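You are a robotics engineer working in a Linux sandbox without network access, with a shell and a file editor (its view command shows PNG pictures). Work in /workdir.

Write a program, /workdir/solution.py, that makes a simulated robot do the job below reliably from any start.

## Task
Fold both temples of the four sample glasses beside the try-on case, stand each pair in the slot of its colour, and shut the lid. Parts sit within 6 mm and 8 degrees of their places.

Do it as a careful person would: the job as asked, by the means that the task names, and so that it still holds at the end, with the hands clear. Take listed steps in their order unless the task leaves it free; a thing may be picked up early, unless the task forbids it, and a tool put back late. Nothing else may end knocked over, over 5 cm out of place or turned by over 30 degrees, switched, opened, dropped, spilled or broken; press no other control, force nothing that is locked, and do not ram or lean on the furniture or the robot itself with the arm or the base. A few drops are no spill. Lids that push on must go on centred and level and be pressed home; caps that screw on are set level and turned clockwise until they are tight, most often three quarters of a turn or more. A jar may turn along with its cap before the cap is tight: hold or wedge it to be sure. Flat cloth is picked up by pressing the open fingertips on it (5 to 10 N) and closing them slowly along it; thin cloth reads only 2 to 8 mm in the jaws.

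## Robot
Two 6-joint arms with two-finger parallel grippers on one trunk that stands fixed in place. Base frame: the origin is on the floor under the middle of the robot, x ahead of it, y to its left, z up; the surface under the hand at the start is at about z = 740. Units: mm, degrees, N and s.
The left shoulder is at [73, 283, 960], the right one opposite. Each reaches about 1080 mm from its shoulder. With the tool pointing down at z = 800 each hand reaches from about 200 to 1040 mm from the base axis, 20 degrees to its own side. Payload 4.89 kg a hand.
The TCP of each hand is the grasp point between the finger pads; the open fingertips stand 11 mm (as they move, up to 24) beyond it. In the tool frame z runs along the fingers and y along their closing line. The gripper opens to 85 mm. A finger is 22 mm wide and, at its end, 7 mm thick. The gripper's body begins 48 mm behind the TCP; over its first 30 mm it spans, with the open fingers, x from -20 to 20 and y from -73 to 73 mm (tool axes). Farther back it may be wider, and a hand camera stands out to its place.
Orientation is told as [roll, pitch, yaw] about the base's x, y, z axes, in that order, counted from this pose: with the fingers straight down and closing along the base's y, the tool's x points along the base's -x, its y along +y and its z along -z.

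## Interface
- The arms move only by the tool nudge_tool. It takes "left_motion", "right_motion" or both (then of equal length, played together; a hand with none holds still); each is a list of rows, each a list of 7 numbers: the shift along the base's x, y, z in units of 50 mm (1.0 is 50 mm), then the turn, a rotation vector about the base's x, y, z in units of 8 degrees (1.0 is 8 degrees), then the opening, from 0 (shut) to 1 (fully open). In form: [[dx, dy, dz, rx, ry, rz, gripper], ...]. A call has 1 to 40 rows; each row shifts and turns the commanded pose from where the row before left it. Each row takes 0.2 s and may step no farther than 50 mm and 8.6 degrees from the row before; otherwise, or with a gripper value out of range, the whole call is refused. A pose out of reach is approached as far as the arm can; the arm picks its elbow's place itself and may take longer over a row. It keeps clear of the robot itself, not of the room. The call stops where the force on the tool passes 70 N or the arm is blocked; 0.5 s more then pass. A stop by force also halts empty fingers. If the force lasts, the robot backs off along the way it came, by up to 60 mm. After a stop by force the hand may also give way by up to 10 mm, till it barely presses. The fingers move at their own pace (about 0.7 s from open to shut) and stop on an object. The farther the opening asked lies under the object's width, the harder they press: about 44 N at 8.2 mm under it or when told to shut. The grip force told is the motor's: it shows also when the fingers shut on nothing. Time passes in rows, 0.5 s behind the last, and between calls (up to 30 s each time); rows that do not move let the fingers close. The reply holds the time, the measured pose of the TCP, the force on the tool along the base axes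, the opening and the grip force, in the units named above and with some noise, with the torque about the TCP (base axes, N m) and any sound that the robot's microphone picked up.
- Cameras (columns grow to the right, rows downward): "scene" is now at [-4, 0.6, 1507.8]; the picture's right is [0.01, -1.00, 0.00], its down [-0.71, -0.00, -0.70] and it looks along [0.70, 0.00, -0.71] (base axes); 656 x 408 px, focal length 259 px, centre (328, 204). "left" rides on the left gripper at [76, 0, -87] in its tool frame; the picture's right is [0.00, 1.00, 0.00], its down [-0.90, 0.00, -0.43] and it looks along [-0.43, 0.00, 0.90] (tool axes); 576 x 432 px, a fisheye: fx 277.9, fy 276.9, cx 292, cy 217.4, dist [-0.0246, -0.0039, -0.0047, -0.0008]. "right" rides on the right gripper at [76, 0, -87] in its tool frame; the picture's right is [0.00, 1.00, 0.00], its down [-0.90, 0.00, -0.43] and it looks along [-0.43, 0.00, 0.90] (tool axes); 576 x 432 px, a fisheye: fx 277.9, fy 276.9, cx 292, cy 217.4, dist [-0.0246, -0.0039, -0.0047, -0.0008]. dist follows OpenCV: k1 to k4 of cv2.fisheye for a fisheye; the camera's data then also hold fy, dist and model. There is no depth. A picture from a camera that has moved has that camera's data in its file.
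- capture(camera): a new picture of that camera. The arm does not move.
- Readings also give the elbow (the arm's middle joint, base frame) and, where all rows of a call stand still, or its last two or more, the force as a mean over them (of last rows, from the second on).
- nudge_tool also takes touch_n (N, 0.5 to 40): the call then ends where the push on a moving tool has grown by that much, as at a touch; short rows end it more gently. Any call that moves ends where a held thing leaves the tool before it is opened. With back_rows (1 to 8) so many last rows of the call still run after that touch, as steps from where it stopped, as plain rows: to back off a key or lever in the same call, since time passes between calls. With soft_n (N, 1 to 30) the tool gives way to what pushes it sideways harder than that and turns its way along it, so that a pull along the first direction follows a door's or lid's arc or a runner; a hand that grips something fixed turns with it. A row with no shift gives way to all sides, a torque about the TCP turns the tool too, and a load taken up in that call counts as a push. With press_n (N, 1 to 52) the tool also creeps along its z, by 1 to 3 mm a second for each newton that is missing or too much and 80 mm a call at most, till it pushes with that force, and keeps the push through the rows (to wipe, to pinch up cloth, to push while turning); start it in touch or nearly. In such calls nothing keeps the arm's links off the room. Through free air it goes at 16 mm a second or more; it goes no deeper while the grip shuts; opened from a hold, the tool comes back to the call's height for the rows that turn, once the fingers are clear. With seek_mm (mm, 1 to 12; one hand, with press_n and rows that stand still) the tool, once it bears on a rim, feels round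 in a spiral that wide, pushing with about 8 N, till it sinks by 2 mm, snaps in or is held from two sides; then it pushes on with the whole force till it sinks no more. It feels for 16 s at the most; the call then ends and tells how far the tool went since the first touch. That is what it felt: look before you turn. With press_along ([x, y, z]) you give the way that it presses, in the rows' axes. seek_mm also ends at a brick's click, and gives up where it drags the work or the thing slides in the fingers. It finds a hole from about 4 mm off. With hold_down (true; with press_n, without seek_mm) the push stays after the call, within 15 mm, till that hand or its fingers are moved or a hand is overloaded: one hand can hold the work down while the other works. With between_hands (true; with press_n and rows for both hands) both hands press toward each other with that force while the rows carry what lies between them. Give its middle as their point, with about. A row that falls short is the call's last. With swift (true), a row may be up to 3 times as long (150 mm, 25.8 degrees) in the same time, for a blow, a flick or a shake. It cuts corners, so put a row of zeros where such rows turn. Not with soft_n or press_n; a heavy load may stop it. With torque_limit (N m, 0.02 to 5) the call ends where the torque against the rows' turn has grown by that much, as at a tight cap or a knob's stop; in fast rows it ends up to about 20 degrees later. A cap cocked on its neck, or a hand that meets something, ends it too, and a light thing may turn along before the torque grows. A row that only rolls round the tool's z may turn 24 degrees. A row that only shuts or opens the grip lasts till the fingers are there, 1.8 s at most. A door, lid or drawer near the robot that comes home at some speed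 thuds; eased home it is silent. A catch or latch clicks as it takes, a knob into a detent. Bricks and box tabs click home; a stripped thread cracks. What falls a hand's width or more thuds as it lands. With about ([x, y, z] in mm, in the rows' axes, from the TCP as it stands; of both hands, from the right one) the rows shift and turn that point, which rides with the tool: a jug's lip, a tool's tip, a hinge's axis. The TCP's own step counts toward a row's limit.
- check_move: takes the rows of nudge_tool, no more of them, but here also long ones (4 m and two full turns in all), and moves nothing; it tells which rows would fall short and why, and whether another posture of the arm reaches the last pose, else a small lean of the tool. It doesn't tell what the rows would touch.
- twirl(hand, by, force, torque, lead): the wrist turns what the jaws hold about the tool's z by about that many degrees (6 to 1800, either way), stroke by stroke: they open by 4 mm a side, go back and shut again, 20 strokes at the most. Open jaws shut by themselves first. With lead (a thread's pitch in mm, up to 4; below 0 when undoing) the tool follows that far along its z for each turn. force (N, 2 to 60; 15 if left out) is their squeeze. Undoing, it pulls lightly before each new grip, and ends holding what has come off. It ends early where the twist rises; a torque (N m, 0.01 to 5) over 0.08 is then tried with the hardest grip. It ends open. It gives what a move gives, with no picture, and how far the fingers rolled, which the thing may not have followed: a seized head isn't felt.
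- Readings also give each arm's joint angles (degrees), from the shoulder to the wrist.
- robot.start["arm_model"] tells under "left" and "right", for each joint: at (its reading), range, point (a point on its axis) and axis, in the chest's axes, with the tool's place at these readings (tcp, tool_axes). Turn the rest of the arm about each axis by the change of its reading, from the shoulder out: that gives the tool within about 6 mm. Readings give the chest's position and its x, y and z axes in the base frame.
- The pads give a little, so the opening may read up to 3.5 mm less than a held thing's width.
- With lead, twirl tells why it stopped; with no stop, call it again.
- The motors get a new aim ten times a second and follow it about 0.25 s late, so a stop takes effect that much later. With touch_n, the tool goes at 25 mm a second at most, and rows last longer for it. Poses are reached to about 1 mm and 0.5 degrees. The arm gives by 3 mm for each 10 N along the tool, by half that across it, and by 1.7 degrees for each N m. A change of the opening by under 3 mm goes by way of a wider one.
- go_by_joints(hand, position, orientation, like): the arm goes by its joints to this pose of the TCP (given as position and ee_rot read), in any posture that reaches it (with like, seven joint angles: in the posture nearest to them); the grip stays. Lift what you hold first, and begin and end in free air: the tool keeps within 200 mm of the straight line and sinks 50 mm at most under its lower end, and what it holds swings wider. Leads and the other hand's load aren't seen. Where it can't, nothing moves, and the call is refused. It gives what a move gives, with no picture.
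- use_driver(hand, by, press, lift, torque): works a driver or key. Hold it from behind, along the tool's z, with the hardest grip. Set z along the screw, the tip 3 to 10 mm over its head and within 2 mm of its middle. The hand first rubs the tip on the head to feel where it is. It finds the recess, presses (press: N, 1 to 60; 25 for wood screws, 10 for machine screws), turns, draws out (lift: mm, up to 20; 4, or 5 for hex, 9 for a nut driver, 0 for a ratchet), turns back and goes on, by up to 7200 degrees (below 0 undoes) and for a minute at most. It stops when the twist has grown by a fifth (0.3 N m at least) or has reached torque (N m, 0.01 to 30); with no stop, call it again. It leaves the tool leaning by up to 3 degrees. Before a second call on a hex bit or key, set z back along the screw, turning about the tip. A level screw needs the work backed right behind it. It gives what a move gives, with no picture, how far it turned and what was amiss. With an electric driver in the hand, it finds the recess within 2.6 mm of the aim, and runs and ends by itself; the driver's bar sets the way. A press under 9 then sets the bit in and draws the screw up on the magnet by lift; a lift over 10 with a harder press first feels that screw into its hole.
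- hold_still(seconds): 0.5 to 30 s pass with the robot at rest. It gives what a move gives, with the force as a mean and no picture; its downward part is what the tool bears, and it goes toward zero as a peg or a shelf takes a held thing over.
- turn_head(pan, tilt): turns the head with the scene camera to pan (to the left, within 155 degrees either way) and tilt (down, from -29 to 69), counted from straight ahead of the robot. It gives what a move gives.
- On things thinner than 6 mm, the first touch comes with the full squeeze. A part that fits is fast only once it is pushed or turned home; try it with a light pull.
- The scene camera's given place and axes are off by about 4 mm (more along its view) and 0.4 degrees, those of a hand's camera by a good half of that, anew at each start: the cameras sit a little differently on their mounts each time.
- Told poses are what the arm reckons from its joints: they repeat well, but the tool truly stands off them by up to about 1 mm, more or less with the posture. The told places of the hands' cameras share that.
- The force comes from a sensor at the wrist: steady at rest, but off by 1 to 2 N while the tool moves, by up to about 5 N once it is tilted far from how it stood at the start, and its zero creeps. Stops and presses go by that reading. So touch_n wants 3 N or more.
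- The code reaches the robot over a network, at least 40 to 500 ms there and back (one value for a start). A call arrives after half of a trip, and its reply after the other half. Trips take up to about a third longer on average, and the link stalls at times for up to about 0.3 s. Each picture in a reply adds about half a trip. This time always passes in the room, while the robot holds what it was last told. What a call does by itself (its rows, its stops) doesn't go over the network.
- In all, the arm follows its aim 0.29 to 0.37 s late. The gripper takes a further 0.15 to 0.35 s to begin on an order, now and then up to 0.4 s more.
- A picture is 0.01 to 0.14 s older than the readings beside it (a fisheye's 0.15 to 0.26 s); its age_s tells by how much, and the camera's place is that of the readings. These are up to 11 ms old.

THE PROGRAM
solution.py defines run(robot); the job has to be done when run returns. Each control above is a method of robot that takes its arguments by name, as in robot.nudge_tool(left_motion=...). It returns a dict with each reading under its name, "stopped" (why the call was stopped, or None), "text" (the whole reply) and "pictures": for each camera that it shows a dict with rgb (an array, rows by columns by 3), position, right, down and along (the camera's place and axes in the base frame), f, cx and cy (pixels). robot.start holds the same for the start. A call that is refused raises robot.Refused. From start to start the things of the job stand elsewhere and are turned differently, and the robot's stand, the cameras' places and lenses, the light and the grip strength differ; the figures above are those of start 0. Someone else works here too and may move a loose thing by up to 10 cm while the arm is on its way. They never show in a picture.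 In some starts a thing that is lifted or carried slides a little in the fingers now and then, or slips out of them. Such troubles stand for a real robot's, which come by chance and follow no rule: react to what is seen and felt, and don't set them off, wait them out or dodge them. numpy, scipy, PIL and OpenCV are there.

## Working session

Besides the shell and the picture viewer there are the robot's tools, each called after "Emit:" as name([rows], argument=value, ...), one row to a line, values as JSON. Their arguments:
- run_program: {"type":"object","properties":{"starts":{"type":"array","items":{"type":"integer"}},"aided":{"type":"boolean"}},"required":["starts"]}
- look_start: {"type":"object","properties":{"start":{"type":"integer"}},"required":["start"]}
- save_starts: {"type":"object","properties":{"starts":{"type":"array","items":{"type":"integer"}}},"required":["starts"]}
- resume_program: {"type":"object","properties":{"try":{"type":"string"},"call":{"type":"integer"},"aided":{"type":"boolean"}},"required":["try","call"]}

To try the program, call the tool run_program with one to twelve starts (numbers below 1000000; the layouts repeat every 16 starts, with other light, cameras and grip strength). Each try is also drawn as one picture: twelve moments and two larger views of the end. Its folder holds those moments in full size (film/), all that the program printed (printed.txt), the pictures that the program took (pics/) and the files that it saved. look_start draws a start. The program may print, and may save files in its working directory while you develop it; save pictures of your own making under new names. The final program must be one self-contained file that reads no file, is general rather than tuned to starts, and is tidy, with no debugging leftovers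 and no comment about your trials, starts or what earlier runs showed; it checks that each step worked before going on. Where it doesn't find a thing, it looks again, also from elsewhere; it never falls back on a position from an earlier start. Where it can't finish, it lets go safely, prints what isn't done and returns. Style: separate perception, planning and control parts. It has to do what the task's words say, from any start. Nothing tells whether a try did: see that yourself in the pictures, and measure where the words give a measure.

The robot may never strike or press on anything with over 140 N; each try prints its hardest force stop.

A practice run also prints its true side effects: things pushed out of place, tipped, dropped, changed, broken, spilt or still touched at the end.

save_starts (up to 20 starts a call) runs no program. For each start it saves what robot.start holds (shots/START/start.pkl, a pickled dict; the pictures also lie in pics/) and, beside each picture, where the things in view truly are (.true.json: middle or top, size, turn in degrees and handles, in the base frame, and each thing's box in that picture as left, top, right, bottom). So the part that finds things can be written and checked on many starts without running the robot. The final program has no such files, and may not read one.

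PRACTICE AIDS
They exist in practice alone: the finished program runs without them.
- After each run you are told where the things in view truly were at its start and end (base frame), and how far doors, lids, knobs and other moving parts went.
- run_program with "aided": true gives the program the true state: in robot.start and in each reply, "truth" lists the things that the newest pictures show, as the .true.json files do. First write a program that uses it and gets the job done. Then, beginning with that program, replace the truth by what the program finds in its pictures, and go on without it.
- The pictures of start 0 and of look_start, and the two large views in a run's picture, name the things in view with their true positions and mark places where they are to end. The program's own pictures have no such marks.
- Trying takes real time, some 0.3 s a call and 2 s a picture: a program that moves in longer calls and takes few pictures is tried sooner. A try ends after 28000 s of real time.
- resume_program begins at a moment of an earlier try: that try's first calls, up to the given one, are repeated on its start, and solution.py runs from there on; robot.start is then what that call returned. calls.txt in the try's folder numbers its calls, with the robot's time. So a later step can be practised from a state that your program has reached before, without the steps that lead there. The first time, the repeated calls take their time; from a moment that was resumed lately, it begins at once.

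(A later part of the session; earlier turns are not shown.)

```bash
cd /workdir && cat src/00_head.py src/10_perception.py
```

```text
"""Fold four pairs of glasses, stand each in the slot of its colour and shut the case.

One hand takes a pair by a rim and holds it just over the table while the shut fingers of
the other hand push the temples in. The first hand then lowers the pair into its slot.

Parts: shapes, perception, planning, control and the job. Lengths are in mm, angles in
degrees, and a pose is a 4 x 4 matrix in the robot's base frame unless it is said otherwise.
"""
import heapq
import itertools
from collections import Counter
from dataclasses import dataclass, field, replace
from functools import cached_property
from typing import NamedTuple

import cv2
import numpy as np
from scipy.spatial import cKDTree
from scipy.spatial.distance import cdist
from scipy.spatial.transform import Rotation

HANDS = ("left", "right")
OUTWARD = {"left": 1, "right": -1}
OTHER = {"left": "right", "right": "left"}
TABLE_Z = 740.0


# ======================================================================================
# Shapes
# ======================================================================================

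def shift(x=0.0, y=0.0, z=0.0):
    pose = np.eye(4)
    pose[:3, 3] = x, y, z
    return pose


def turn(x=0.0, y=0.0, z=0.0):
    """The turn by a rotation vector."""
    pose = np.eye(4)
    pose[:3, :3] = cv2.Rodrigues(np.radians([x, y, z]))[0]
    return pose


def apply(pose, points):
    return np.asarray(points, float) @ pose[:3, :3].T + pose[:3, 3]


def inverse(pose):
    return np.linalg.inv(pose)


def yaw_of(pose):
    return float(np.degrees(np.arctan2(pose[1, 0], pose[0, 0])))


def on_table(x, y, yaw, height=0.0):
    return shift(x, y, TABLE_Z + height) @ turn(z=yaw)


def stood_under(pose):
    """The upright pose on the table under a pose."""
    return on_table(*pose[:2, 3], yaw_of(pose))


def rotation_between(start, end):
    return Rotation.from_matrix(end[:3, :3] @ start[:3, :3].T).as_rotvec(degrees=True)


def gap_between(start, end):
    """How far apart two poses are: the distance and the angle."""
    return np.linalg.norm(end[:3, 3] - start[:3, 3]), np.linalg.norm(rotation_between(start, end))


def is_near(start, end, distance, angle):
    return bool(np.all(np.less_equal(gap_between(start, end), (distance, angle))))


def blend(start, end, shares):
    """Poses on the straight way between two poses."""
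    shares = np.asarray(shares, float)[:, None]
    poses = np.tile(np.eye(4), (len(shares), 1, 1))
    turns = Rotation.from_rotvec(shares * rotation_between(start, end), degrees=True)
    poses[:, :3, :3] = turns.as_matrix() @ start[:3, :3]
    poses[:, :3, 3] = start[:3, 3] + shares * (end[:3, 3] - start[:3, 3])
    return poses


def polyline(corners, step):
    """Evenly spaced points along a line through the corners."""
    corners = np.asarray(corners, float)
    way = np.r_[0, np.cumsum(np.linalg.norm(np.diff(corners, axis=0), axis=1))]
    at = np.linspace(0, way[-1], max(2, int(round(way[-1] / step)) + 1))
    return np.stack([np.interp(at, way, column) for column in corners.T], axis=1)


@dataclass(frozen=True)
class Box:
    pose: np.ndarray
    low: tuple
    high: tuple

    def corners(self):
        return apply(self.pose, list(itertools.product(*zip(self.low, self.high))))


class Table(NamedTuple):
    """The edges of the bare part of the table."""
    front: float
    back: float
    right: float
    left: float


# The hand. A tool that points straight down, with its camera toward the robot:
TOOL_DOWN = np.diag([-1.0, 1.0, -1.0, 1.0])
FULL_OPENING = 85.0
FINGERTIP = 24.0                        # beyond the TCP, with the fingers nearly shut
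FINGER_HALF_WIDTH, FINGER_THICKNESS = 11.0, 7.5
CAMERA_IN_TOOL = (76.0, 0.0, -87.0)


def pointing(heading, tilt):
    """The tool with its camera behind it, tilted so that it points toward the heading."""
    return turn(z=heading) @ turn(y=-tilt) @ TOOL_DOWN


def fingertips_at(point, heading, tilt):
    return shift(*point) @ pointing(heading, tilt) @ shift(z=-FINGERTIP)


# A pair of glasses stands on its brow. Its frame lies under the middle of the front, with
# x along the front, y toward the temples and z up. A side is the sign of x.
SIDES = (-1, 1)
HINGE = (67.0, 6.5)
RIM_OUTLINE = [(15, 2), (62.5, 2), (65, 7.5), (63.2, 24), (61, 30.5), (57, 33.7), (51, 35.5),
               (26, 35.5), (19.5, 33.7), (14.7, 28), (13.8, 21.5), (11, 9), (12.5, 5), (15, 2)]
TEMPLE_LINE = [(3, 0, 4.4), (4.8, 30, 4.4), (5.9, 60, 3.9), (5.2, 84, 3.1), (2.4, 103, 3.9),
               (0.8, 114, 9.2), (-4.8, 143, 24.5)]    # outward of, behind and over the hinge
TEMPLE_OUTSIDE = 7.0                    # its outer face halfway along, outward of the hinge
LENS_SLOPE = 5.7
FOLDED, FOLDED_OVER = 89.0, 85.2        # a temple that lies on the front; one that lies on the other


def front_depth(x):
    """The y of the curved front at x."""
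    return -6.7 + 0.148 * np.maximum(np.abs(x) - 8, 0)


def front_wires(step):
    outlines = [[(side * x, z) for x, z in outline] for side in SIDES
                for outline in (RIM_OUTLINE, [(0, 3.5), (11, 3.5)], [(64, 5), (70, 5)])]
    lines = [polyline(outline, step) for outline in outlines]
    return [np.c_[line[:, 0], front_depth(line[:, 0]), line[:, 1]] for line in lines]


def hinge_frame(side, fold):
    """A temple's frame within its pair: x outward, y along the temple."""
    return shift(side * HINGE[0], HINGE[1]) @ turn(z=side * fold) @ np.diag([side, 1.0, 1.0, 1.0])


@dataclass(frozen=True)
class Pair:
    colour: str
    pose: np.ndarray
    folds: tuple = (0.0, 0.0)           # of the temples, in the order of SIDES

    def fold_of(self, side):
        return self.folds[SIDES.index(side)]

    def folded(self, side, fold):
        return replace(self, folds=tuple(fold if each == side else self.fold_of(each) for each in SIDES))

    def is_on_table(self):
        return is_near(self.pose, stood_under(self.pose), 1, 1)

    def wires(self, step):
        """The middle lines of all its parts, within the pair."""
        temple = polyline(TEMPLE_LINE, step)
        return front_wires(step) + [apply(hinge_frame(side, fold), temple)
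                                    for side, fold in zip(SIDES, self.folds)]

    def points(self, step):
        return apply(self.pose, np.vstack(self.wires(step)))

    def boxes(self):
        hinges = [self.pose @ hinge_frame(side, fold) for side, fold in zip(SIDES, self.folds)]
        return ([Box(self.pose, (-71, -8, 0), (71, 4, 37))]
                + [Box(hinge, (0, 0, 0), (8, 112, 9)) for hinge in hinges]
                + [Box(hinge, (-6, 112, 0), (3, 145, 27)) for hinge in hinges])


# The case's frame lies on the table under its middle, with x along the slots toward the hinge.
SLOT_Y = {"red": 72.0, "yellow": 24.0, "teal": -24.0, "purple": -72.0}
COLOURS = tuple(SLOT_Y)
SLOT_HALF = (80.0, 18.0)
SLOT_FLOOR = 4.5
CASE_HALF = (88.0, 98.0)
CASE_HEIGHT = 26.0
LABEL_HALF_WIDTH = 15.3
LID_LENGTH, LID_THICKNESS, LID_OPEN = 177.0, 25.0, 112.0
FOLDED_MIDDLE = 6.5                     # the y of the middle of a folded pair


def lid_frame(case, angle):
    """At the hinge, with the lid along -x and its outside toward z."""
    return case @ shift(CASE_HALF[0] + 1, 0, CASE_HEIGHT) @ turn(y=angle)


def tray_box(case):
    return Box(case, (-CASE_HALF[0], -CASE_HALF[1], 0), (*CASE_HALF, CASE_HEIGHT))


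def lid_box(case, angle=LID_OPEN):
    return Box(lid_frame(case, angle), (-LID_LENGTH - 6, -CASE_HALF[1], 0),
               (0, CASE_HALF[1], LID_THICKNESS))


def is_over(case, points):
    """For each point, whether it lies in the tray or over it."""
    return np.all(np.abs(apply(inverse(case), points)[..., :2]) < CASE_HALF, axis=-1)


def is_in_slot(case, pair):
    return is_over(case, pair.pose[:3, 3]) and min(pair.folds) > 60 and pair.pose[2, 3] < TABLE_Z + SLOT_FLOOR + 7


def seat_in(case, colour, reverse):
    """Where a folded pair stands in its slot, facing one way or the other."""
    return (case @ shift(0, SLOT_Y[colour], SLOT_FLOOR) @ turn(z=180.0 * reverse)
            @ shift(y=-FOLDED_MIDDLE))


# ======================================================================================
# Perception
# ======================================================================================

TABLE_COLOUR = np.array([1.11, 1.0, 0.835])     # red, green and blue in neutral light
BURNT_OUT = 247
OPEN_FINGER_CORNER = (9.6, 10.0)                # the x and z of a pad's end, in the tool's frame
CASE_EDGE_INSET = 0.9                           # of the tray's rounded sides


@dataclass(frozen=True)
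class Calibration:
    offset: tuple = (0.0, 0.0, 0.0)     # of the camera from its told place, in its own axes
    gains: tuple = (1.0, 1.0, 1.0)      # that undo its colour cast


class View:
    """A picture with the model of its camera."""

    def __init__(self, picture, calibration=Calibration()):
        self.picture = picture
        self.axes = np.array([picture[axis] for axis in ("right", "down", "along")], float)
        self.position = np.array(picture["position"], float) + calibration.offset @ self.axes
        self.focal = np.array([picture["f"], picture.get("fy", picture["f"])])
        self.centre = np.array([picture["cx"], picture["cy"]]) - 0.5
        self.rgb = picture["rgb"].astype(np.float32) * np.float32(calibration.gains)
        red, green = self.rgb[..., 0], self.rgb[..., 1]
        np.maximum(red, TABLE_COLOUR[0] * green, out=red, where=picture["rgb"][..., 0] > BURNT_OUT)

    def project(self, points):
        local = (np.asarray(points, float) - self.position) @ self.axes.T
        across = np.linalg.norm(local[..., :2], axis=-1) + 1e-9
        angle = np.minimum(np.arctan2(across, local[..., 2]), 1.35)
        if self.picture.get("model") == "fisheye":
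            radius = angle * np.polyval([*self.picture["dist"][::-1], 1.0], angle ** 2)
        else:
            radius = np.tan(angle)
        return local[..., :2] * (radius / across)[..., None] * self.focal + self.centre

    def sees(self, points):
        pixels = self.project(points)
        inside = (pixels > 2).all(-1) & (pixels < np.array(self.rgb.shape[1::-1]) - 3).all(-1)
        if self.picture.get("model") == "fisheye":
            inside &= np.linalg.norm(pixels - self.centre, axis=-1) < 1.02 * self.focal[0]
        return inside

    def sample(self, image, points):
        return sample(image, self.project(points))

    def outline(self, box):
        """The pixels that a box covers."""
        corners = box.corners()
        edges = [polyline(corners[[i, i | bit]], 15) for i in range(8) for bit in (1, 2, 4)
                 if not i & bit]
        mask = np.zeros(self.rgb.shape[:2], np.uint8)
        hull = cv2.convexHull(self.project(np.vstack(edges)).round().astype(np.int32))
        return cv2.fillConvexPoly(mask, hull, 1).astype(bool)

    @cached_property
    def smooth(self):
        return cv2.GaussianBlur(self.rgb, (0, 0), 0.7)

    @cached_property
    def brightness(self):
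        return self.smooth.max(axis=2)

    @cached_property
    def shade(self):
        """The brightness as a share of that of the bright things in view."""
        return self.brightness / np.float32(np.percentile(self.brightness, 85))

    @cached_property
    def hues(self):
        """Red against green and green against blue."""
        red, green, blue = cv2.split(self.smooth)
        level = (red + green + blue) / 3 + 20
        return (red - green) / level, (green - blue) / level

    @cached_property
    def colours(self):
        """For each colour, from 0 to 1, how plainly each pixel shows it."""
        a, b = self.hues
        strength = {"red": np.minimum(a - 0.7 * b - 0.06, 0.6 * a + 2.0 * b),
                    "yellow": np.minimum.reduce([0.7 * b - 0.13, b - 1.1 * a, 2 * a + 0.1]),
                    "teal": np.minimum(-a + 0.35 * b - 0.05, -1.3 * a - 0.9 * np.abs(b - 0.03) + 0.05),
                    "purple": np.minimum.reduce([-b + 0.3 * a - 0.02, 2 * a + 0.02, 0.22 - b - 0.7 * a])}
        lit = np.clip(self.shade / 0.08 - 2.5, 0, 1)
        return {colour: np.clip((value - 0.03) / 0.12, 0, 1) * lit for colour, value in strength.items()}

    @cached_property
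    def bare_table(self):
        a, b = self.hues
        return ((np.abs(a - 0.095) < 0.05) & (np.abs(b - 0.15) < 0.06)
                & (self.brightness > 50)).astype(np.float32)


def sample(image, pixels):
    grid = pixels.reshape(-1, pixels.shape[-2], 2).astype(np.float32)
    values = cv2.remap(image, grid[..., 0], grid[..., 1], cv2.INTER_LINEAR)
    return values.reshape(pixels.shape[:-1] + image.shape[2:])


def robust_step(errors, values, spread, scale, weights=1.0):
    """One Gauss-Newton step on errors(values); the values are held to 0 by their spread."""
    now = errors(values)
    jacobian = np.stack([(errors(values + 0.05 * unit) - now) / 0.05 for unit in np.eye(len(values))], 1)
    weights = weights / (1 + (now / scale) ** 2) ** 2
    prior = 1 / np.asarray(spread, float) ** 2
    normal = jacobian.T @ (jacobian * weights[:, None]) + np.diag(prior)
    return values - np.linalg.solve(normal, jacobian.T @ (weights * now) + prior * values)


def edge_samples(edges, step):
    """Points on edges (start, end, a direction to the bright side), each with two neighbours."""
    rows = []
    for start, end, bright in edges:
        points = polyline([start, end], step)
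        along = (points[-1] - points[0]) / np.linalg.norm(points[-1] - points[0])
        rows.append(np.stack([points, points + along, points + bright], axis=1))
    return np.vstack(rows)


def fit_edges(brightness, project, spread, reaches):
    """Fit the values with which project(values) puts edge samples on dark-to-bright edges.

    Returns them and, for each sample, whether it lies on an edge.
    """
    image = np.log(brightness + 15)
    values = np.zeros(len(spread))
    for reach in reaches:
        at, along, bright = np.moveaxis(project(values), 1, 0)
        normal = (along - at)[:, ::-1] * [1, -1]
        normal *= (np.sign(((bright - at) * normal).sum(1)) / np.linalg.norm(normal, axis=1))[:, None]
        offsets = np.arange(-reach - 1, reach + 1.01, 0.25)
        profiles = sample(brightness, at[:, None] + offsets[:, None] * normal[:, None])
        rise = profiles[:, 8:] - profiles[:, :-8]
        best = rise.argmax(1)
        found = at + offsets[4:-4][best, None] * normal
        clear = sample(image, found + 2 * normal) - sample(image, found - 2 * normal) > 0.15

        def errors(trial):
            return ((project(trial)[:, 0] - found) * normal).sum(1)

        for _ in range(4):
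            values = robust_step(errors, values, spread, max(1.0, reach / 3), clear)
    return values, clear & (np.abs(errors(values)) < 1.5)


def camera_offset(pictures, tool, opening):
    """Find where a hand's camera sits from the outlines of its own open fingers.

    The pictures have different backgrounds; the last one was taken with the tool at `tool`.
    """
    view = View(pictures[-1])
< truncated 65 characters >pictures], axis=0)
    (near, tip), ends, flanks = OPEN_FINGER_CORNER, [], []
    for side in SIDES:
        inner, outer = side * opening / 2, side * (opening / 2 + FINGER_THICKNESS)
        ends += [((near, inner + side * 1.5, tip), (near, outer - side * 1.5, tip), (0, 0, 1))]
        flanks += [((near, outer, tip - 2), (near, outer, tip - 9), (0, side, 0)),
                   ((near - 3, inner, tip), (2 - near, inner, tip), (0, -side, 0)),
                   ((-near, inner, tip - 5), (-near, inner, tip - 25), (0, -side, 0))]
    samples = apply(tool, np.vstack([edge_samples(ends, 0.2), edge_samples(flanks, 1.5)]))
    offset, on_edge = fit_edges(brightness, lambda values: view.project(samples - values @ view.axes),
                                (3, 3, 3), (20, 10, 5, 3, 2))
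    return tuple(offset) if on_edge.mean() > 0.5 else None


def colour_gains(views, case):
    """The gains that give the table beside the case its own colour."""
    ring = apply(case, [(x, side * y, 0) for x in range(-80, 161, 8) for y in range(120, 240, 8)
                        for side in SIDES])
    pixels = np.vstack([view.sample(view.smooth, ring)[view.sees(ring)] for view in views])
    level = pixels.max(1)
    pixels = pixels[(level >= 0.6 * np.percentile(level, 80)) & (level < BURNT_OUT - 4) & (pixels.min(1) > 1)]
    if len(pixels) < 10:
        return Calibration.gains
    return tuple(TABLE_COLOUR / np.median(pixels / pixels[:, 1:2], axis=0))


class Map:
    """A grid of cells over the table in front of the robot."""

    def __init__(self, cell):
        self.cell = cell
        self.xs, self.ys = np.arange(350, 1250, cell), np.arange(-650, 650, cell)

    def points(self, height):
        x, y = np.meshgrid(self.xs, self.ys, indexing="ij")
        return np.stack([x, y, np.full(x.shape, TABLE_Z + height)], axis=-1)

    def sum_at(self, layer, offsets):
        """For each cell, the mean of the layer at these offsets from it."""
        steps = np.round(np.asarray(offsets)[:, :2] / self.cell).astype(int)
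        reach = np.abs(steps).max()
        kernel = np.zeros((2 * reach + 1,) * 2, np.float32)
        np.add.at(kernel, tuple((steps + reach).T), 1 / len(steps))
        return cv2.filter2D(layer, -1, kernel, borderType=cv2.BORDER_CONSTANT)

    def peak(self, scores):
        i, j = np.unravel_index(scores.argmax(), scores.shape)
        return float(scores[i, j]), self.xs[i], self.ys[j]


def measure_table(views, case):
    """Find how far the bare table goes on around the case."""
    grid = Map(5.0)
    points = grid.points(0.0)
    bare = np.max([view.sample(view.bare_table, points) * view.sees(points) for view in views], axis=0)
    x, y = case[:2, 3]

    def stretch(places, shares, middle, sure):
        blocked = places[(shares < 0.4) & (np.abs(places - middle) > sure)]
        return blocked[blocked < middle].max(initial=places[0]), blocked[blocked > middle].min(initial=places[-1])

    beside = (np.abs(grid.ys - y) > 130) & (np.abs(grid.ys - y) < 320)
    front, back = stretch(grid.xs, bare[:, beside].mean(1), x, 120)
    right, left = stretch(grid.ys, bare[(grid.xs > front + 20) & (grid.xs < back - 220)].mean(0), y, 300)
    return Table(front, back, right, left)


def search_case(view, around=None):
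    """Look for the four coloured slots, all over the table or around a pose; gives a rough pose or None."""
    grid = Map(4.0)
    points = grid.points(SLOT_FLOOR + 6)
    within, enough = True, 0.4
    if around is not None:
        within, enough = np.linalg.norm(points - around[:3, 3], axis=-1) < 125, 0.1
    layers = {colour: view.sample(view.colours[colour], points) for colour in COLOURS}
    best = (0.0,)
    for yaw in range(-90, 91, 4):
        shares = []
        for colour, middle in SLOT_Y.items():
            floor = [(x, middle + y, 0) for x in range(-84, 85, 4) for y in (-10, -5, 0, 5, 10)]
            shares.append(grid.sum_at(layers[colour], apply(turn(z=yaw), floor)))
        best = max(best, (*grid.peak(within * np.sqrt(np.abs(shares)).mean(0) ** 2), yaw))
    return on_table(*best[1:]) if best[0] > enough else None


def fit_case(view, guess):
    """Fit the outline of the tray and its coloured labels.

    Gives the share of their edges that show, or 0 if they are too few, and the pose.
    """
    front, half, top = CASE_HALF[0], CASE_HALF[1] - CASE_EDGE_INSET, CASE_HEIGHT
    eye = apply(inverse(guess), view.position)
    height = 0.0 if eye[0] < -front else top
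    edges = [((-front, 6 - half, height), (-front, half - 6, height), (-1, 0, 0))]
    for side in SIDES:
        height = 0.0 if side * eye[1] > half else top
        edges.append(((6 - front, side * half, height), (front - 20, side * half, height), (0, side, 0)))
    for middle in SLOT_Y.values():
        edges.append(((6.4 - front, middle - 12, top), (6.4 - front, middle + 12, top), (-1, 0, 0)))
        for side in SIDES:
            end = middle + side * LABEL_HALF_WIDTH
            edges.append(((1 - front, end, top), (5 - front, end, top), (0, -side, 0)))
    samples = edge_samples(edges, 2.5)
    samples = samples[view.sees(apply(guess, samples[:, 0]))]
    if len(samples) < 120:
        return 0.0, guess

    def pose(values):
        return guess @ shift(*values[:2]) @ turn(z=values[2])

    values, on_edge = fit_edges(view.brightness, lambda trial: view.project(apply(pose(trial), samples)),
                                (20, 20, 10), (18, 12, 7, 4, 3, 2))
    lengthwise = np.abs(samples[:, 1, 0] - samples[:, 0, 0]) > 0.5
    groups = on_edge[lengthwise], on_edge[~lengthwise]
    if min(group.sum() for group in groups) <= 35 or labels_seen(view, pose(values)) < 2:
        return 0.0, guess
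    return min(group.mean() for group in groups), pose(values)


def locate_case(guess, views):
    """Find the case at its last place or near that; or give None."""
    fits = []
    for rough in itertools.chain([guess], (search_case(view, guess) for view in views)):
        if rough is not None:
            fits += [max((fit_case(view, rough @ shift(x)) for x in (0, -15)), key=lambda fit: fit[0])
                     for view in views]
        share, best = max(fits, key=lambda fit: fit[0])
        if share > 0.6:
            break
    alike = [pose for share, pose in fits if share > 0 and is_near(pose, best, 8, 3)]
    return blend(alike[0], alike[-1], [0.5])[0] if alike else None


def labels_seen(view, case):
    """How many of the labels show their colour where the case's pose says."""
    labels = {colour: apply(case, [(4 - CASE_HALF[0], middle + y, CASE_HEIGHT) for y in range(-12, 13, 3)])
              for colour, middle in SLOT_Y.items()}
    return sum(view.sample(view.colours[colour], points).mean() > 0.5 for colour, points in labels.items())


class Sighting:
    """The pixels of a view that can belong to the pair of one colour."""

    def __init__(self, view, colour, case):
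        self.view = view
        middle = SLOT_Y[colour]
        painted = [Box(case, (-SLOT_HALF[0] - 2, middle - SLOT_HALF[1] - 2, SLOT_FLOOR),
                       (SLOT_HALF[0] + 2, middle + SLOT_HALF[1] + 2, SLOT_FLOOR + 2)),
                   Box(case, (-CASE_HALF[0] - 3, middle - 19, CASE_HEIGHT - 1),
                       (11 - CASE_HALF[0], middle + 19, CASE_HEIGHT + 1)),
                   Box(lid_frame(case, LID_OPEN), (-85, 0.85 * middle - 25, 16), (-20, 0.85 * middle + 25, 23))]
        alike = np.any([view.outline(box) for box in painted], axis=0)
        self.colour = view.colours[colour] * ~alike
        self.hidden = (alike | ((view.shade < 0.42) & (self.colour < 0.3))).astype(np.float32)
        rows, columns = np.nonzero(self.colour > 0.1)
        self.pixels = np.c_[columns, rows].astype(float)
        self.weights = self.colour[rows, columns]

    @cached_property
    def nearby_colour(self):
        return cv2.dilate(self.colour, np.ones((3, 3), np.uint8))

    def shown(self, points):
        """For each point: whether it is in plain view, and how well its colour shows."""
        colour = self.view.sample(self.nearby_colour, points)
        plain = self.view.sees(points) & ((self.view.sample(self.hidden, points) < 0.5) | (colour > 0.5))
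        return plain, np.minimum(1.5 * colour, 1) * plain


def support_of(points, sightings):
    """How many of the points are in plain view, and how many of these show the colour.

    Thin parts pale with distance, so a far view counts for less than a near one.
    """
    distances = np.array([max(np.linalg.norm(sighting.view.position - points.mean(0)), 350)
                          for sighting in sightings])
    counts = np.array([sighting.shown(points) for sighting in sightings], float).sum(2)
    return (distances.min() / distances) ** 5 @ counts


def score_of(pair, sightings, above=0.0):
    """From 0 to 1: how surely the pair is there, to judge by its parts above a height."""
    wire = np.vstack(pair.wires(3.0))
    points = apply(pair.pose, wire[wire[:, 2] > above])
    plain, colour = support_of(points, sightings)
    return colour / (plain + 0.05 * len(points)) * min(plain / len(points) / 0.7, 1)


# How far a fit may take a pair from its guess: shifts, turns and the folds of the temples.
STANDING = (30, 30, 0.02, 0.02, 0.02, 20, 2, 2)
LEANING = (30, 30, 20, 15, 15, 20, 8, 8)
SEATED = (10, 3, 0.02, 0.02, 0.02, 3, 0.02, 0.02)
HELD = (8, 0.4, 8, 0.5, 10, 0.3, 4, 4)
CLOSE_REACHES = (6, 4, 3, 3)


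def fit_pair(guess, sightings, spread, reaches=(12, 8, 6, 4, 4, 3, 3), pivot=np.zeros(3)):
    """Fit the wire model of a pair to the pixels of its colour, which lie within reach of it."""
    def model(values):
        pose = guess.pose @ shift(*pivot + values[:3]) @ turn(*values[3:6]) @ shift(*-pivot)
        return replace(guess, pose=pose, folds=tuple(guess.folds + values[6:]))

    ends = np.cumsum([len(wire) for wire in guess.wires(1.5)]) - 1
    neighbour = np.arange(ends[-1] + 1) + 1
    neighbour[ends] = ends - 1
    values = np.zeros(8)
    for reach in reaches:
        points, links, weights = model(values).points(1.5), [], []
        for sighting in sightings:
            view = sighting.view
            at = view.project(points)
            size = np.linalg.norm(points - view.position, axis=1) / view.focal[0]
            distance, index = cKDTree(at).query(sighting.pixels, distance_upper_bound=2 * reach / size.min())
            near = np.isfinite(distance)
            index, pixels = index[near], sighting.pixels[near]
            along = at[neighbour[index]] - at[index]
            along /= np.linalg.norm(along, axis=1, keepdims=True) + 1e-9
            away = pixels - at[index]
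            beyond = np.abs((away * along).sum(1)) * size[index] > 1.5
            normal = np.where(beyond[:, None], away / (distance[near, None] + 1e-9), along[:, ::-1] * [1, -1])
            links.append((view, index, pixels, normal * size[index, None]))
            weights.append(sighting.weights[near] * np.minimum(size[index], 0.7) ** 2 / 8)

        def errors(trial):
            moved = model(trial).points(1.5)
            return np.concatenate([((view.project(moved)[index] - pixels) * normal).sum(1)
                                   for view, index, pixels, normal in links])

        for _ in range(2):
            values = robust_step(errors, values, spread, 1.5 * reach, np.concatenate(weights))
    return model(values)


def search_folds(pair, sightings):
    """The pair with each temple at the angle at which the most of it shows its colour."""
    temple = polyline(TEMPLE_LINE, 3.0)

    def support(side, fold):
        plain, colour = support_of(apply(pair.pose @ hinge_frame(side, fold), temple), sightings)
        return 2 * colour - plain - 0.03 * abs(fold - pair.fold_of(side))

    angles = np.linspace(0, FOLDED, 45)
    return replace(pair, folds=tuple(max(angles, key=lambda fold: support(side, fold)) for side in SIDES))


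def measure_pair(guess, views, case, spread, pivot=np.zeros(3)):
    """Measure the pose and the folds of a pair from close by; gives None if it isn't there."""
    sightings = [Sighting(view, guess.colour, case) for view in views]
    pair = search_folds(fit_pair(guess, sightings, spread, pivot=pivot), sightings)
    pair = fit_pair(pair, sightings, spread, CLOSE_REACHES, pivot)
    return pair if score_of(pair, sightings) > 0.55 else None


def search_pair(like, sightings, height):
    """Rough guesses, from all over the table, for a level pair at a height that is folded like this one."""
    grid = Map(3.0)
    wire = np.vstack(like.wires(3.0))
    levels = {height + 4: wire[wire[:, 2] < 10], height + 34: wire[wire[:, 2] > 28]}
    peaks = []
    for sighting in sightings:
        ridges = cv2.GaussianBlur(sighting.colour, (0, 0), 1.5) - cv2.GaussianBlur(sighting.colour, (0, 0), 8)
        layers = {level: sighting.view.sample(ridges, grid.points(level)) for level in levels}
        peaks += sorted((*grid.peak(sum(len(part) * grid.sum_at(layers[level], apply(turn(z=yaw), part))
                                        for level, part in levels.items())), yaw)
                        for yaw in range(0, 360, 5))[-2:]
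    return [replace(like, pose=on_table(*peak[1:], height)) for peak in sorted(peaks)[-5:]]


def locate_loose(guess, views, case):
    """Find a pair on the table, or else leaning on something, at its last place or anywhere; or give None."""
    sightings = [Sighting(view, guess.colour, case) for view in views]

    def attempts():
        yield [replace(guess, pose=stood_under(guess.pose))], STANDING
        yield search_pair(guess, sightings, 0.0), STANDING
        yield [guess] + search_pair(guess, sightings, CASE_HEIGHT), LEANING

    def score(pair):
        if pair.is_on_table():
            return score_of(pair, sightings) * (is_over(case, pair.points(5.0)).mean() < 0.1)
        return (score_of(pair, sightings) - 0.1) * (pair.pose[2, 2] > 0.8)

    fits = []
    for guesses, spread in attempts():
        fits += [fit_pair(each, sightings, spread) for each in guesses]
        best = max(fits, key=score)
        if score(best) > 0.75:
            break
    return best if score(best) > 0.5 else None


def locate_in_case(guesses, views, case):
    """Find a folded pair in a slot by the tops of its rims; or give None."""
    sightings = [Sighting(view, guesses[0].colour, case) for view in views]
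    fits = [fit_pair(guess, sightings, SEATED, CLOSE_REACHES) for guess in guesses]
    scores = [score_of(pair, sightings, above=CASE_HEIGHT - 2) for pair in fits]
    return fits[np.argmax(scores)] if max(scores) > 0.55 else None


def is_seated(pair, case):
    """Whether a pair that stands in the case is at its place."""
    seat = min((seat_in(case, pair.colour, reverse) for reverse in (False, True)),
               key=lambda pose: gap_between(pose, pair.pose)[1])
    along, across, _ = apply(inverse(seat), pair.pose[:3, 3])
    return abs(along) < 4.5 and abs(across) < 10 and gap_between(seat, pair.pose)[1] < 5
```

```bash
cd /workdir && cat src/20_planning.py
```

```text
# ======================================================================================
# Planning
# ======================================================================================

ARM_BASE = np.array([60.0, 420.0, 960.0])       # of the left arm; the right one mirrors it
UPPER_ARM, FOREARM, LONGEST_SPAN = 424.0, 392.0, 807.0
WRIST_BEHIND_TCP, WRIST_LENGTH, WRIST_OFFSET, LARGEST_ROLL = 242.0, 100.0, 134.0, 171.0
PARKED = {hand: shift(450, OUTWARD[hand] * 430, 1030) @ TOOL_DOWN for hand in HANDS}
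OVER_TABLE = {hand: shift(680, OUTWARD[hand] * 220, 1010) @ TOOL_DOWN for hand in HANDS}

GRIP_OPENING, RELEASE_OPENING, RIM_WIDTH, TEMPLE_WIDTH = 28.0, 18.0, 8.3, 3.0
APPROACH_HEIGHT, LIFT_HEIGHT, HIGH_LIFT_HEIGHT, SLOT_APPROACH_HEIGHT = 70.0, 24.0, 64.0, 45.0
PUSH_TILT, PUSH_RISE = 30.0, 34.0
TRAVEL_MARGIN, WORK_MARGIN = 14.0, 4.0
LONGEST_TURN = 170.0                            # short of a half turn, which could go either way


def raised(pose, height):
    return shift(z=height) @ pose


def hand_balls(opening):
    """Balls (x, y, z, radius) that cover the hand, in the tool's frame."""
    gap = opening / 2
    balls = [(78, 0, -97, 24), (55, 0, -114, 21), (-48, 0, -90, 22), (-48, 0, -112, 22)]
    balls += [(0, 0, z, 44) for z in (-100, -130, -160, -200)]
    for side in SIDES:
        balls += [(x, side * (gap + 3.75), 18, 6.5) for x in (-5.5, 5.5)]
        balls += [(x, side * (gap + 6), z, 8) for x in (-4.5, 4.5) for z in (9, -2)]
        balls += [(0, side * y, z, 16) for y, z in np.linspace((gap + 19, -22), (gap / 6 + 50, -70), 4)]
        balls += [(0, side * (gap + 6), -14, 15), (0, side * 14, -55, 24)]
    return np.array(balls, float)


class Limb:
    """An arm with its hand and the pair that this holds (given in the tool's frame)."""

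    def __init__(self, hand, opening=0.0, load=None):
        self.hand, self.load = hand, load
        self.tool_balls = hand_balls(opening)
        if load:
            points = load.points(14.0)
            self.tool_balls = np.vstack([self.tool_balls, np.c_[points, np.full(len(points), 4.5)]])

    def posture(self, tools):
        """For each tool pose: the ends of the arm's links, and the reach to spare."""
        outward, up = OUTWARD[self.hand], np.array([0.0, 0.0, 1.0])
        base = ARM_BASE * (1, outward, 1)
        wrist = tools[:, :3, 3] - WRIST_BEHIND_TCP * tools[:, :3, 2]
        x, y, _ = (wrist - base).T
        swing = np.arctan2(y, x) + outward * np.arcsin(np.minimum(WRIST_OFFSET / np.hypot(x, y), 1))
        ahead = np.c_[np.cos(swing), np.sin(swing), np.zeros(len(swing))]
        left = np.cross(up, ahead)
        link = np.cross(tools[:, :3, 2], left)
        link /= np.linalg.norm(link, axis=1, keepdims=True)
        joint = wrist - WRIST_LENGTH * link
        far, high = ((joint - base) * ahead).sum(1), joint[:, 2] - base[2]
        span = np.hypot(far, high)
        lift = np.arctan2(high, far) + np.arccos(
            np.clip((span ** 2 + UPPER_ARM ** 2 - FOREARM ** 2) / (2 * span * UPPER_ARM), -1, 1))
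        elbow = base + UPPER_ARM * (np.cos(lift)[:, None] * ahead + np.sin(lift)[:, None] * up)
        inward = -outward * WRIST_OFFSET * left
        links = [(base + inward, elbow + inward, 66, 6), (elbow, joint - inward, 54, 7),
                 (joint - inward, joint, 54, 3), (joint - 25 * link, wrist, 54, 3),
                 (wrist - 25 * tools[:, :3, 2], wrist, 54, 2)]
        roll = np.degrees(np.arccos(np.clip(-(tools[:, :3, 0] * link).sum(1), -1, 1)))
        return links, np.minimum(LONGEST_SPAN - span, LARGEST_ROLL - roll)

    def reaches(self, tools):
        return self.posture(tools)[1] > WORK_MARGIN

    def balls(self, tools):
        """For each tool pose, the balls that cover the limb."""
        centres = [self.tool_balls[:, :3] @ tools[:, :3, :3].transpose(0, 2, 1) + tools[:, None, :3, 3]]
        radii = list(self.tool_balls[:, 3])
        for start, end, radius, count in self.posture(tools)[0]:
            centres.append(np.linspace(start, end, count, axis=1))
            radii += [radius] * count
        centres = np.concatenate(centres, axis=1)
        return np.dstack([centres, np.broadcast_to(radii, centres.shape[:2])])


class Obstacles:
    """Boxes and, where one is given, a limb that stands still with its tool at a pose."""

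    def __init__(self, boxes, limb=None, tool=None):
        self.axes = np.hstack([box.pose[:3, :3] for box in boxes]).astype(np.float32)
        self.middles = np.float32([box.corners().mean(0) @ box.pose[:3, :3] for box in boxes])
        self.halves = np.float32([np.subtract(box.high, box.low) / 2 for box in boxes])
        self.balls = limb.balls(tool[None])[0] if limb else None

    def distances(self, points):
        """From each point to each obstacle."""
        flat = points.reshape(-1, 3).astype(np.float32)
        beyond = np.abs((flat @ self.axes).reshape(len(flat), -1, 3) - self.middles) - self.halves
        x, y, z = np.moveaxis(beyond, 2, 0)
        outside = np.sqrt(np.maximum(x, 0) ** 2 + np.maximum(y, 0) ** 2 + np.maximum(z, 0) ** 2)
        distances = outside + np.minimum(np.maximum(np.maximum(x, y), z), 0)
        if self.balls is not None:
            distances = np.c_[distances, (cdist(flat, self.balls[:, :3]) - self.balls[:, 3]).min(1)]
        return distances.reshape(*points.shape[:-1], -1)

    def distance(self, points):
        return self.distances(points).min(-1)

    def gaps(self, limb, tools):
        """For each tool pose: how far each ball of the limb is from each obstacle, and the reach to spare."""
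        tools = np.asarray(tools)
        balls = limb.balls(tools)
        gaps = self.distances(balls[..., :3]) - balls[..., 3:]
        return np.c_[gaps.reshape(len(tools), -1), limb.posture(tools)[1]]

    def clearance(self, limb, tools):
        return self.gaps(limb, tools).min(1)


@dataclass
class World:
    """What is known of the table, the case and the pairs that stand free or in their slots."""
    table: Table
    case: np.ndarray
    pairs: dict = field(default_factory=dict)
    lost: set = field(default_factory=set)                  # colours that weren't found at the last look
    setbacks: Counter = field(default_factory=Counter)      # by colour, hand and name of the grip

    def move_case(self, case):
        """Take a new pose for the case; the pairs in it go along."""
        for pair in list(self.pairs.values()):
            if is_over(self.case, pair.pose[:3, 3]):
                self.pairs[pair.colour] = replace(pair, pose=case @ inverse(self.case) @ pair.pose)
        self.case = case

    def room(self):
        """The table, the wall behind it, and the low and the tall things on either side."""
        front, back, right, left = self.table
        base = shift(z=TABLE_Z)
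        boxes = [Box(base, (front, -2000, -700), (back, 2000, -5)), Box(base, (back, -2000, 0), (2000, 2000, 2000))]
        for low, high in ((-2000, right), (left, 2000)):
            boxes += [Box(base, (front, low, 0), (back, high, 65)), Box(base, (back - 210, low, 0), (back, high, 270))]
        return boxes

    def boxes(self, without=None):
        return (self.room() + [tray_box(self.case), lid_box(self.case)]
                + [box for pair in self.pairs.values() if pair.colour != without for box in pair.boxes()])


def find_route(limb, start, goal, obstacles):
    """Tool poses that lead from start to goal clear of the obstacles, or None."""
    ends = np.array([start, goal])
    gaps_at_ends = obstacles.gaps(limb, ends)
    tightest = gaps_at_ends.min(1)
    if tightest[1] < -3:
        return None

    def is_clear(tools):
        """The margin shrinks toward a tight end, and near an end no gap has to be wider than it is there."""
        away = cdist(tools[:, :3, 3], ends[:, :3, 3])
        margin = np.minimum((np.maximum(tightest, WORK_MARGIN) - 1 + 0.12 * away).min(1), TRAVEL_MARGIN)
        as_at_ends = (gaps_at_ends - 1 + 0.12 * np.maximum(away - 50, 0)[..., None]).min(1)
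        return (obstacles.gaps(limb, tools) >= np.minimum(margin[:, None], as_at_ends)).all(1)

    def is_way_clear(first, second):
        distance, angle = gap_between(first, second)
        shares = np.linspace(0, 1, int(distance / 12 + angle / 5) + 2)
        return angle < LONGEST_TURN and is_clear(blend(first, second, shares)).all()

    if is_way_clear(start, goal):
        return [goal]
    stops = stops_between(start, goal)
    stops = np.concatenate([ends, stops[is_clear(stops)]])
    turns = Rotation.from_matrix(stops[:, :3, :3]).as_quat()
    lengths = (cdist(stops[:, :3, 3], stops[:, :3, 3])
               + 2.5 * np.degrees(np.arccos(np.clip(np.abs(turns @ turns.T), 0, 1))))
    toll = np.maximum(stops[:, 2, 3] - ends[:, 2, 3].max(), 0) / (80 if limb.load else 2000)
    costs = lengths * (1 + toll[:, None] + toll) + 30
    queue, before = [(0.0, 0.0, 0, 0)], {}
    for _ in range(6000):
        if not queue:
            break
        _, cost, stop, previous = heapq.heappop(queue)
        if stop in before or stop != 0 and not is_way_clear(stops[previous], stops[stop]):
            continue
        before[stop] = previous
        if stop == 1:
            route = [1]
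            while before[route[0]] != 0:
                route.insert(0, before[route[0]])
            return list(stops[route])
        for following in set(range(len(stops))) - set(before):
            total = cost + costs[stop, following]
            heapq.heappush(queue, (total + lengths[following, 1], total, following, stop))
    return None


def stops_between(start, goal):
    """Poses at which a route may turn: over its two ends, and scattered between them."""
    random = np.random.default_rng(0)
    stops = [raised(pose, height) for pose in (start, goal) for height in (20, 40, 70, 110, 170, 250)]
    stops += [pose @ shift(z=-depth) for pose in (start, goal) for depth in (40, 100)]
    level = max(start[2, 3], goal[2, 3])
    for pose in blend(start, goal, np.clip(random.uniform(-0.2, 1.2, 160), 0, 1)):
        x, y = pose[:2, 3] + random.normal(0, random.choice([50, 130]), 2)
        height = level + random.exponential(random.choice([25, 100]))
        swing = random.choice([0, 0, 180, -yaw_of(pose @ TOOL_DOWN)])
        stops.append(shift(x, y, height) @ turn(z=swing) @ shift(*-pose[:3, 3]) @ pose)
    return np.array(stops)


@dataclass(frozen=True)
class Grip:
    name: tuple
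    tool: np.ndarray            # within the pair
    width: float
    cost: float

    def seat(self, case, colour):
        """The pair's place in its slot, with the hand pointing toward the lid."""
        return seat_in(case, colour, reverse=self.tool[1, 1] < 0)


def rim_grip(facing, lens, tilt):
    """On top of a rim, pointing along the front; the fingertips end above the walls of a slot."""
    x, slope = 36.0 * lens, np.radians(tilt)
    depth = (11.5 - FINGER_HALF_WIDTH * abs(np.sin(slope))) / np.cos(slope)
    heading = (0 if facing > 0 else 180) + lens * LENS_SLOPE
    tool = fingertips_at((x, front_depth(x) + 0.7, 34.5), heading, tilt) @ shift(z=depth)
    return Grip(("rim", facing, lens, tilt), tool, RIM_WIDTH, 12 * abs(tilt - 20) + 250 * (lens == facing))


def temple_grips(pair):
    """On a temple that stands open; they serve to fetch a pair out of a tight place."""
    grips, (outward, along, _) = [], np.transpose(TEMPLE_LINE)
    for side, radius, facing, tilt in itertools.product(SIDES, (30, 55, 80, 95), SIDES, (-22, 0, 22)):
        if pair.fold_of(side) < 30:
            x, y, _ = apply(hinge_frame(side, pair.fold_of(side)), (np.interp(radius, along, outward), radius, 0))
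            height = 2.0 + FINGER_HALF_WIDTH * abs(np.sin(np.radians(tilt)))
            tool = fingertips_at((x, y, height), side * pair.fold_of(side) + 90 * facing, tilt)
            grips.append(Grip(("temple", side, radius, facing, tilt), tool, TEMPLE_WIDTH,
                              350 + 2 * radius + 4 * abs(tilt)))
    return grips


RIM_GRIPS = sorted((rim_grip(facing, lens, tilt) for facing in SIDES for lens in SIDES
                    for tilt in (-12, 0, 10, 20, 30)), key=lambda grip: grip.cost)


@dataclass(frozen=True)
class Push:
    """How the shut fingers of the free hand push the temples; poses are within the pair."""
    heading: float

    def against(self, side, fold, gap=0.0):
        """The fingers lie against the outside of a temple that is folded so far."""
        hinge, tool = hinge_frame(side, fold), pointing(self.heading, PUSH_TILT)
        along, across, _ = np.abs(hinge[:3, 0] @ turn(z=self.heading)[:3, :3])
        bulk = FINGER_HALF_WIDTH / np.cos(np.radians(PUSH_TILT)) * along + FINGER_THICKNESS * across
        radius = np.interp(fold, (20, 75), (100, 70))       # far out while the holding hand is near
        contact = apply(hinge, (TEMPLE_OUTSIDE + bulk + gap, radius, 4.0))
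        return shift(*contact) @ tool @ shift(z=12.0 - FINGERTIP)

    def stroke(self, side, start, end):
        """Down beside a temple and round its hinge."""
        beside = self.against(side, start, gap=10.0)
        folds = np.linspace(start, end, int(abs(end - start) / 6) + 2)
        return [raised(beside, PUSH_RISE), beside] + [self.against(side, fold) for fold in folds]

    def retreat(self, side):
        away = self.against(side, FOLDED, gap=14.0)
        return [away, raised(away, PUSH_RISE)]

    def lookout(self):
        return fingertips_at((0, 10, 15), self.heading, PUSH_TILT) @ shift(z=-115)

    def cost(self):
        return 3 * abs(abs(self.heading - 270) - 40)

    @cached_property
    def key_poses(self):
        poses = [self.lookout()]
        for side in SIDES:
            poses += self.stroke(side, 0, 0)[:2] + [self.against(side, fold) for fold in (25, 50, 75)]
        return np.array(poses + self.retreat(1))


PUSHES = [Push(270 + side * angle) for angle in (5, 25, 40, 55, 70) for side in SIDES]


@dataclass(frozen=True)
class Plan:
    """How a pair is taken and where it is folded. With no push it is only set down there."""
    hand: str
    grip: Grip
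    station: np.ndarray
    push: Push = None
    cost: float = 0.0


def obstacles_for(hand, world, without=None):
    """What a hand has to keep clear of while the other one is parked."""
    return Obstacles(world.boxes(without), Limb(OTHER[hand]), PARKED[OTHER[hand]])


def carrying(hand, pair, grip):
    return Limb(hand, grip.width, replace(pair, pose=inverse(grip.tool)))


def twist_cost(hand, tools):
    """A hand is best pointed ahead or toward the other one: then the arms don't cross."""
    heading = OUTWARD[hand] * np.degrees(np.arctan2(-tools[..., 0, 1], tools[..., 1, 1]))
    return 2.5 * np.maximum(heading, 0) + 1.5 * np.maximum(-heading - 110, 0)


def travel_cost(tools, end):
    cosines = (np.einsum("nij,ij->n", tools[:, :3, :3], end[:3, :3]) - 1) / 2
    return (0.6 * np.linalg.norm(tools[:, :3, 3] - end[:3, 3], axis=1)
            + 0.5 * np.degrees(np.arccos(np.clip(cosines, -1, 1))))


def can_pick(obstacles, pose, hand, grip):
    lowest = 6.0 if pose[2, 3] > TABLE_Z + SLOT_FLOOR / 2 else 0.0        # a slot has room for the fingertips
    way = [raised(pose @ grip.tool, height) for height in np.linspace(lowest, APPROACH_HEIGHT, 5)]
    return obstacles.clearance(Limb(hand, GRIP_OPENING), way).min() > WORK_MARGIN


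def pickups(world, pair, grips):
    """The hands and grips that can take a pair, each with its cost; the cheapest first."""
    found = []
    for hand in HANDS:
        obstacles = obstacles_for(hand, world, without=pair.colour)
        found += [(grip.cost + 0.3 * twist_cost(hand, pair.pose @ grip.tool)
                   + 0.3 * abs(pair.pose[1, 3] - OUTWARD[hand] * ARM_BASE[1])
                   + 150 * world.setbacks[pair.colour, hand, grip.name], hand, grip)
                  for grip in grips if can_pick(obstacles, pair.pose, hand, grip)]
    return sorted(found, key=lambda pickup: pickup[0])


def spots_on_table(world, colour):
    """Poses for an open pair all over the table, and how far each is from the nearest thing."""
    front, back, right, left = world.table
    xs, ys = np.arange(front + 20, back, 25), np.arange(right + 20, left, 25)
    x, y, yaw = (values.ravel() for values in np.meshgrid(xs, ys, np.arange(-180, 180, 15)))
    poses = np.tile(shift(z=TABLE_Z), (len(x), 1, 1))
    poses[:, :3, :3] = Rotation.from_euler("z", yaw[:, None], degrees=True).as_matrix()
    poses[:, 0, 3], poses[:, 1, 3] = x, y
    outline = np.array([(x, y, 15, 1) for x in (-72, -25, 25, 72) for y in (-5, 45, 95, 145)])
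    points = (outline @ poses.transpose(0, 2, 1))[..., :3]
    on_it = (points[..., 0].min(1) > front + 20) & (points[..., 0].max(1) < back - 60)
    return poses[on_it], Obstacles(world.boxes(without=colour)[1:]).distance(points[on_it]).min(1)


def hands_apart(grip, push):
    """The least distance between the holding hand and the pushing one."""
    holding, pushing = hand_balls(grip.width), hand_balls(0.0)
    return min((cdist(apply(grip.tool, holding[:, :3]), apply(pose, pushing[:, :3]))
                - holding[:, 3:] - pushing[:, 3]).min() for pose in push.key_poses)


def plan_folding(world, pair, hand, grip, spots):
    """The cheapest place and way of pushing for this grip, low over bare table if that can be."""
    poses, free = spots
    stations = np.concatenate([raised(poses[free > 20], LIFT_HEIGHT), raised(poses, HIGH_LIFT_HEIGHT)])
    tools, seated = stations @ grip.tool, grip.seat(world.case, pair.colour) @ grip.tool
    holder, pusher = carrying(hand, pair, grip), Limb(OTHER[hand])
    if Obstacles([lid_box(world.case)]).clearance(Limb(hand), [seated]).min() < TRAVEL_MARGIN:
        return None
    costs = (np.r_[np.zeros((free > 20).sum()), np.where(free > 20, 250, 700)] + twist_cost(hand, tools)
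             + travel_cost(tools, pair.pose @ grip.tool) + travel_cost(tools, seated))
    options = []
    for push in PUSHES:
        apart = hands_apart(grip, push)
        within = np.flatnonzero(holder.reaches(tools) & (apart > WORK_MARGIN))
        for pose in push.key_poses:
            within = within[pusher.reaches(stations[within] @ pose)]
        totals = (costs[within] + twist_cost(pusher.hand, stations[within] @ push.lookout())
                  + push.cost() + 12 * max(16 - apart, 0))
        options += [Plan(hand, grip, stations[i], push, total) for i, total in zip(within, totals)]
    boxes = world.boxes(without=pair.colour)
    room, best = Obstacles(boxes), None
    for plan in sorted(options, key=lambda option: option.cost)[:5000]:
        if best and plan.cost > best.cost:
            break
        tool, strokes = plan.station @ grip.tool, plan.station @ plan.push.key_poses
        if room.clearance(pusher, strokes[[2, 7]]).min() < WORK_MARGIN:
            continue
        clearance = min(room.clearance(holder, [tool]).min(),
                        Obstacles(boxes, Limb(hand, grip.width), tool).clearance(pusher, strokes).min())
        plan = replace(plan, cost=plan.cost + 25 * max(9 - clearance, 0))
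        if clearance > WORK_MARGIN and (not best or plan.cost < best.cost):
            best = plan
    return best


def side_views(case, y, limb, obstacles):
    """Free poses from which a hand's camera looks across the slots at a point over one; best first."""
    target = apply(case, (0, y, 45))
    for slant, distance in itertools.product((85, 65, 105, 45, -60, -85), (270, 320)):
        tool = pointing(yaw_of(case) - OUTWARD[limb.hand] * slant, 30)
        seen_at = apply(tool, np.add(CAMERA_IN_TOOL, distance * np.array([-0.26, 0, 0.97])))
        pose = shift(*(target - seen_at)) @ tool
        if obstacles.clearance(limb, [pose, raised(pose, 40)]).min() > TRAVEL_MARGIN:
            yield pose


def has_routes(world, pair, plan):
    """Whether the hands can get to all the poses of a plan."""
    hand, other, grip = plan.hand, OTHER[plan.hand], plan.grip
    pick, station = pair.pose @ grip.tool, plan.station @ grip.tool
    holder, room = carrying(hand, pair, grip), obstacles_for(hand, world, without=pair.colour)
    trips = [(Limb(hand, GRIP_OPENING), PARKED[hand], raised(pick, APPROACH_HEIGHT), obstacles_for(hand, world)),
             (holder, raised(pick, LIFT_HEIGHT), station, room)]
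    if plan.push:
        helper, boxes = Limb(other), world.boxes(without=pair.colour)
        folded = carrying(hand, replace(pair, folds=(FOLDED, FOLDED)), grip)
        over_slot = raised(grip.seat(world.case, pair.colour) @ grip.tool, SLOT_APPROACH_HEIGHT)
        if not list(side_views(world.case, SLOT_Y[pair.colour], helper, Obstacles(boxes, folded, over_slot))):
            return False
        trips += [(folded, station, over_slot, room),
                  (helper, PARKED[other], plan.station @ plan.push.lookout(), Obstacles(boxes, holder, station))]
    return all(find_route(*trip) for trip in trips)


def plan_storing(world, pair):
    """Choose the hand, the grip and the place for folding a pair; gives a Plan or None."""
    spots, best = spots_on_table(world, pair.colour), None
    for cost, hand, grip in pickups(world, pair, RIM_GRIPS):
        if best and cost + 350 > best.cost:
            break
        plan = plan_folding(world, pair, hand, grip, spots)
        if plan and (not best or plan.cost + cost < best.cost) and has_routes(world, pair, plan):
            best = replace(plan, cost=plan.cost + cost)
    return best


def plan_shifting(world, pair):
    """Plan to set a pair down at a place from which it can be stored; gives a Plan or None."""
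    poses, free = spots_on_table(world, pair.colour)
    poses = poses[(free > 25) & (np.linalg.norm(poses[:, :2, 3] - pair.pose[:2, 3], axis=1) > 40)]
    room = {hand: obstacles_for(hand, world, without=pair.colour) for hand in HANDS}

    def candidates():
        for _, hand, grip in pickups(world, pair, RIM_GRIPS + temple_grips(pair)):
            costs = travel_cost(poses @ grip.tool, pair.pose @ grip.tool) + 0.9 * poses[:, 0, 3]
            spots = (pose for pose in poses[np.argsort(costs)] if can_pick(room[hand], pose, hand, grip)
                     and any(can_pick(room[taker], pose, taker, best) for taker in HANDS for best in RIM_GRIPS[:2]))
            for pose in itertools.islice(spots, 0, 45, 15):
                yield Plan(hand, grip, raised(pose, LIFT_HEIGHT))

    for plan in itertools.islice(candidates(), 15):
        if has_routes(world, pair, plan) and plan_storing(world, replace(pair, pose=stood_under(plan.station))):
            return plan
    return None


def resting_places(world, pair):
    """Free places on the table for a pair that is in a hand, the nearest first."""
    poses, free = spots_on_table(world, pair.colour)
    below = stood_under(pair.pose)
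    poses = poses[free > 20]
    places = list(poses[np.argsort(travel_cost(poses, below))][:200:10])
    if Obstacles(world.boxes(without=pair.colour)[1:]).distance(replace(pair, pose=below).points(10)).min() > 12:
        places.insert(0, below)
    return places


def survey_poses(case, hand):
    """High poses from which a hand's camera sees its side of the table: near and far."""
    x, y = case[0, 3], case[1, 3] + OUTWARD[hand] * 220
    return [shift(min(x - 40, 720), y, 1010) @ TOOL_DOWN,
            shift(min(x + 200, 850), y, 1010) @ pointing(-OUTWARD[hand] * 20, 0)]


def lid_stroke(case, y, tilt, swing):
    """Shut fingers dip behind the top edge of the lid and draw it over till it falls."""
    def hooked(angle, gap=0.0):
        edge = apply(lid_frame(case, angle), (-LID_LENGTH, y, LID_THICKNESS))
        return (shift(*edge) @ pointing(yaw_of(case) + swing, tilt)
                @ shift(-FINGER_HALF_WIDTH - gap, 0, 16 - FINGERTIP))

    behind = hooked(LID_OPEN, gap=14 + abs(swing) / 6)
    return [raised(behind, 45), behind] + [hooked(angle) for angle in np.arange(LID_OPEN, 44, -4)]


def plan_lid(world):
    """The hand and the stroke that shut the lid, or None; a far lid takes a more slanted hand."""
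    hands = sorted(HANDS, key=lambda hand: -OUTWARD[hand] * world.case[1, 3])
    slants = [(10, 0), (20, 0), (30, 0), (40, 0), (40, 25), (40, -25), (48, 30), (48, -30)]
    for (tilt, swing), hand, y in itertools.product(slants, hands, (45, -45, 80, -80)):
        stroke = lid_stroke(world.case, OUTWARD[hand] * y, tilt, swing)
        if Obstacles(world.room()).clearance(Limb(hand), stroke).min() > TRAVEL_MARGIN:
            return hand, stroke
    return None
```

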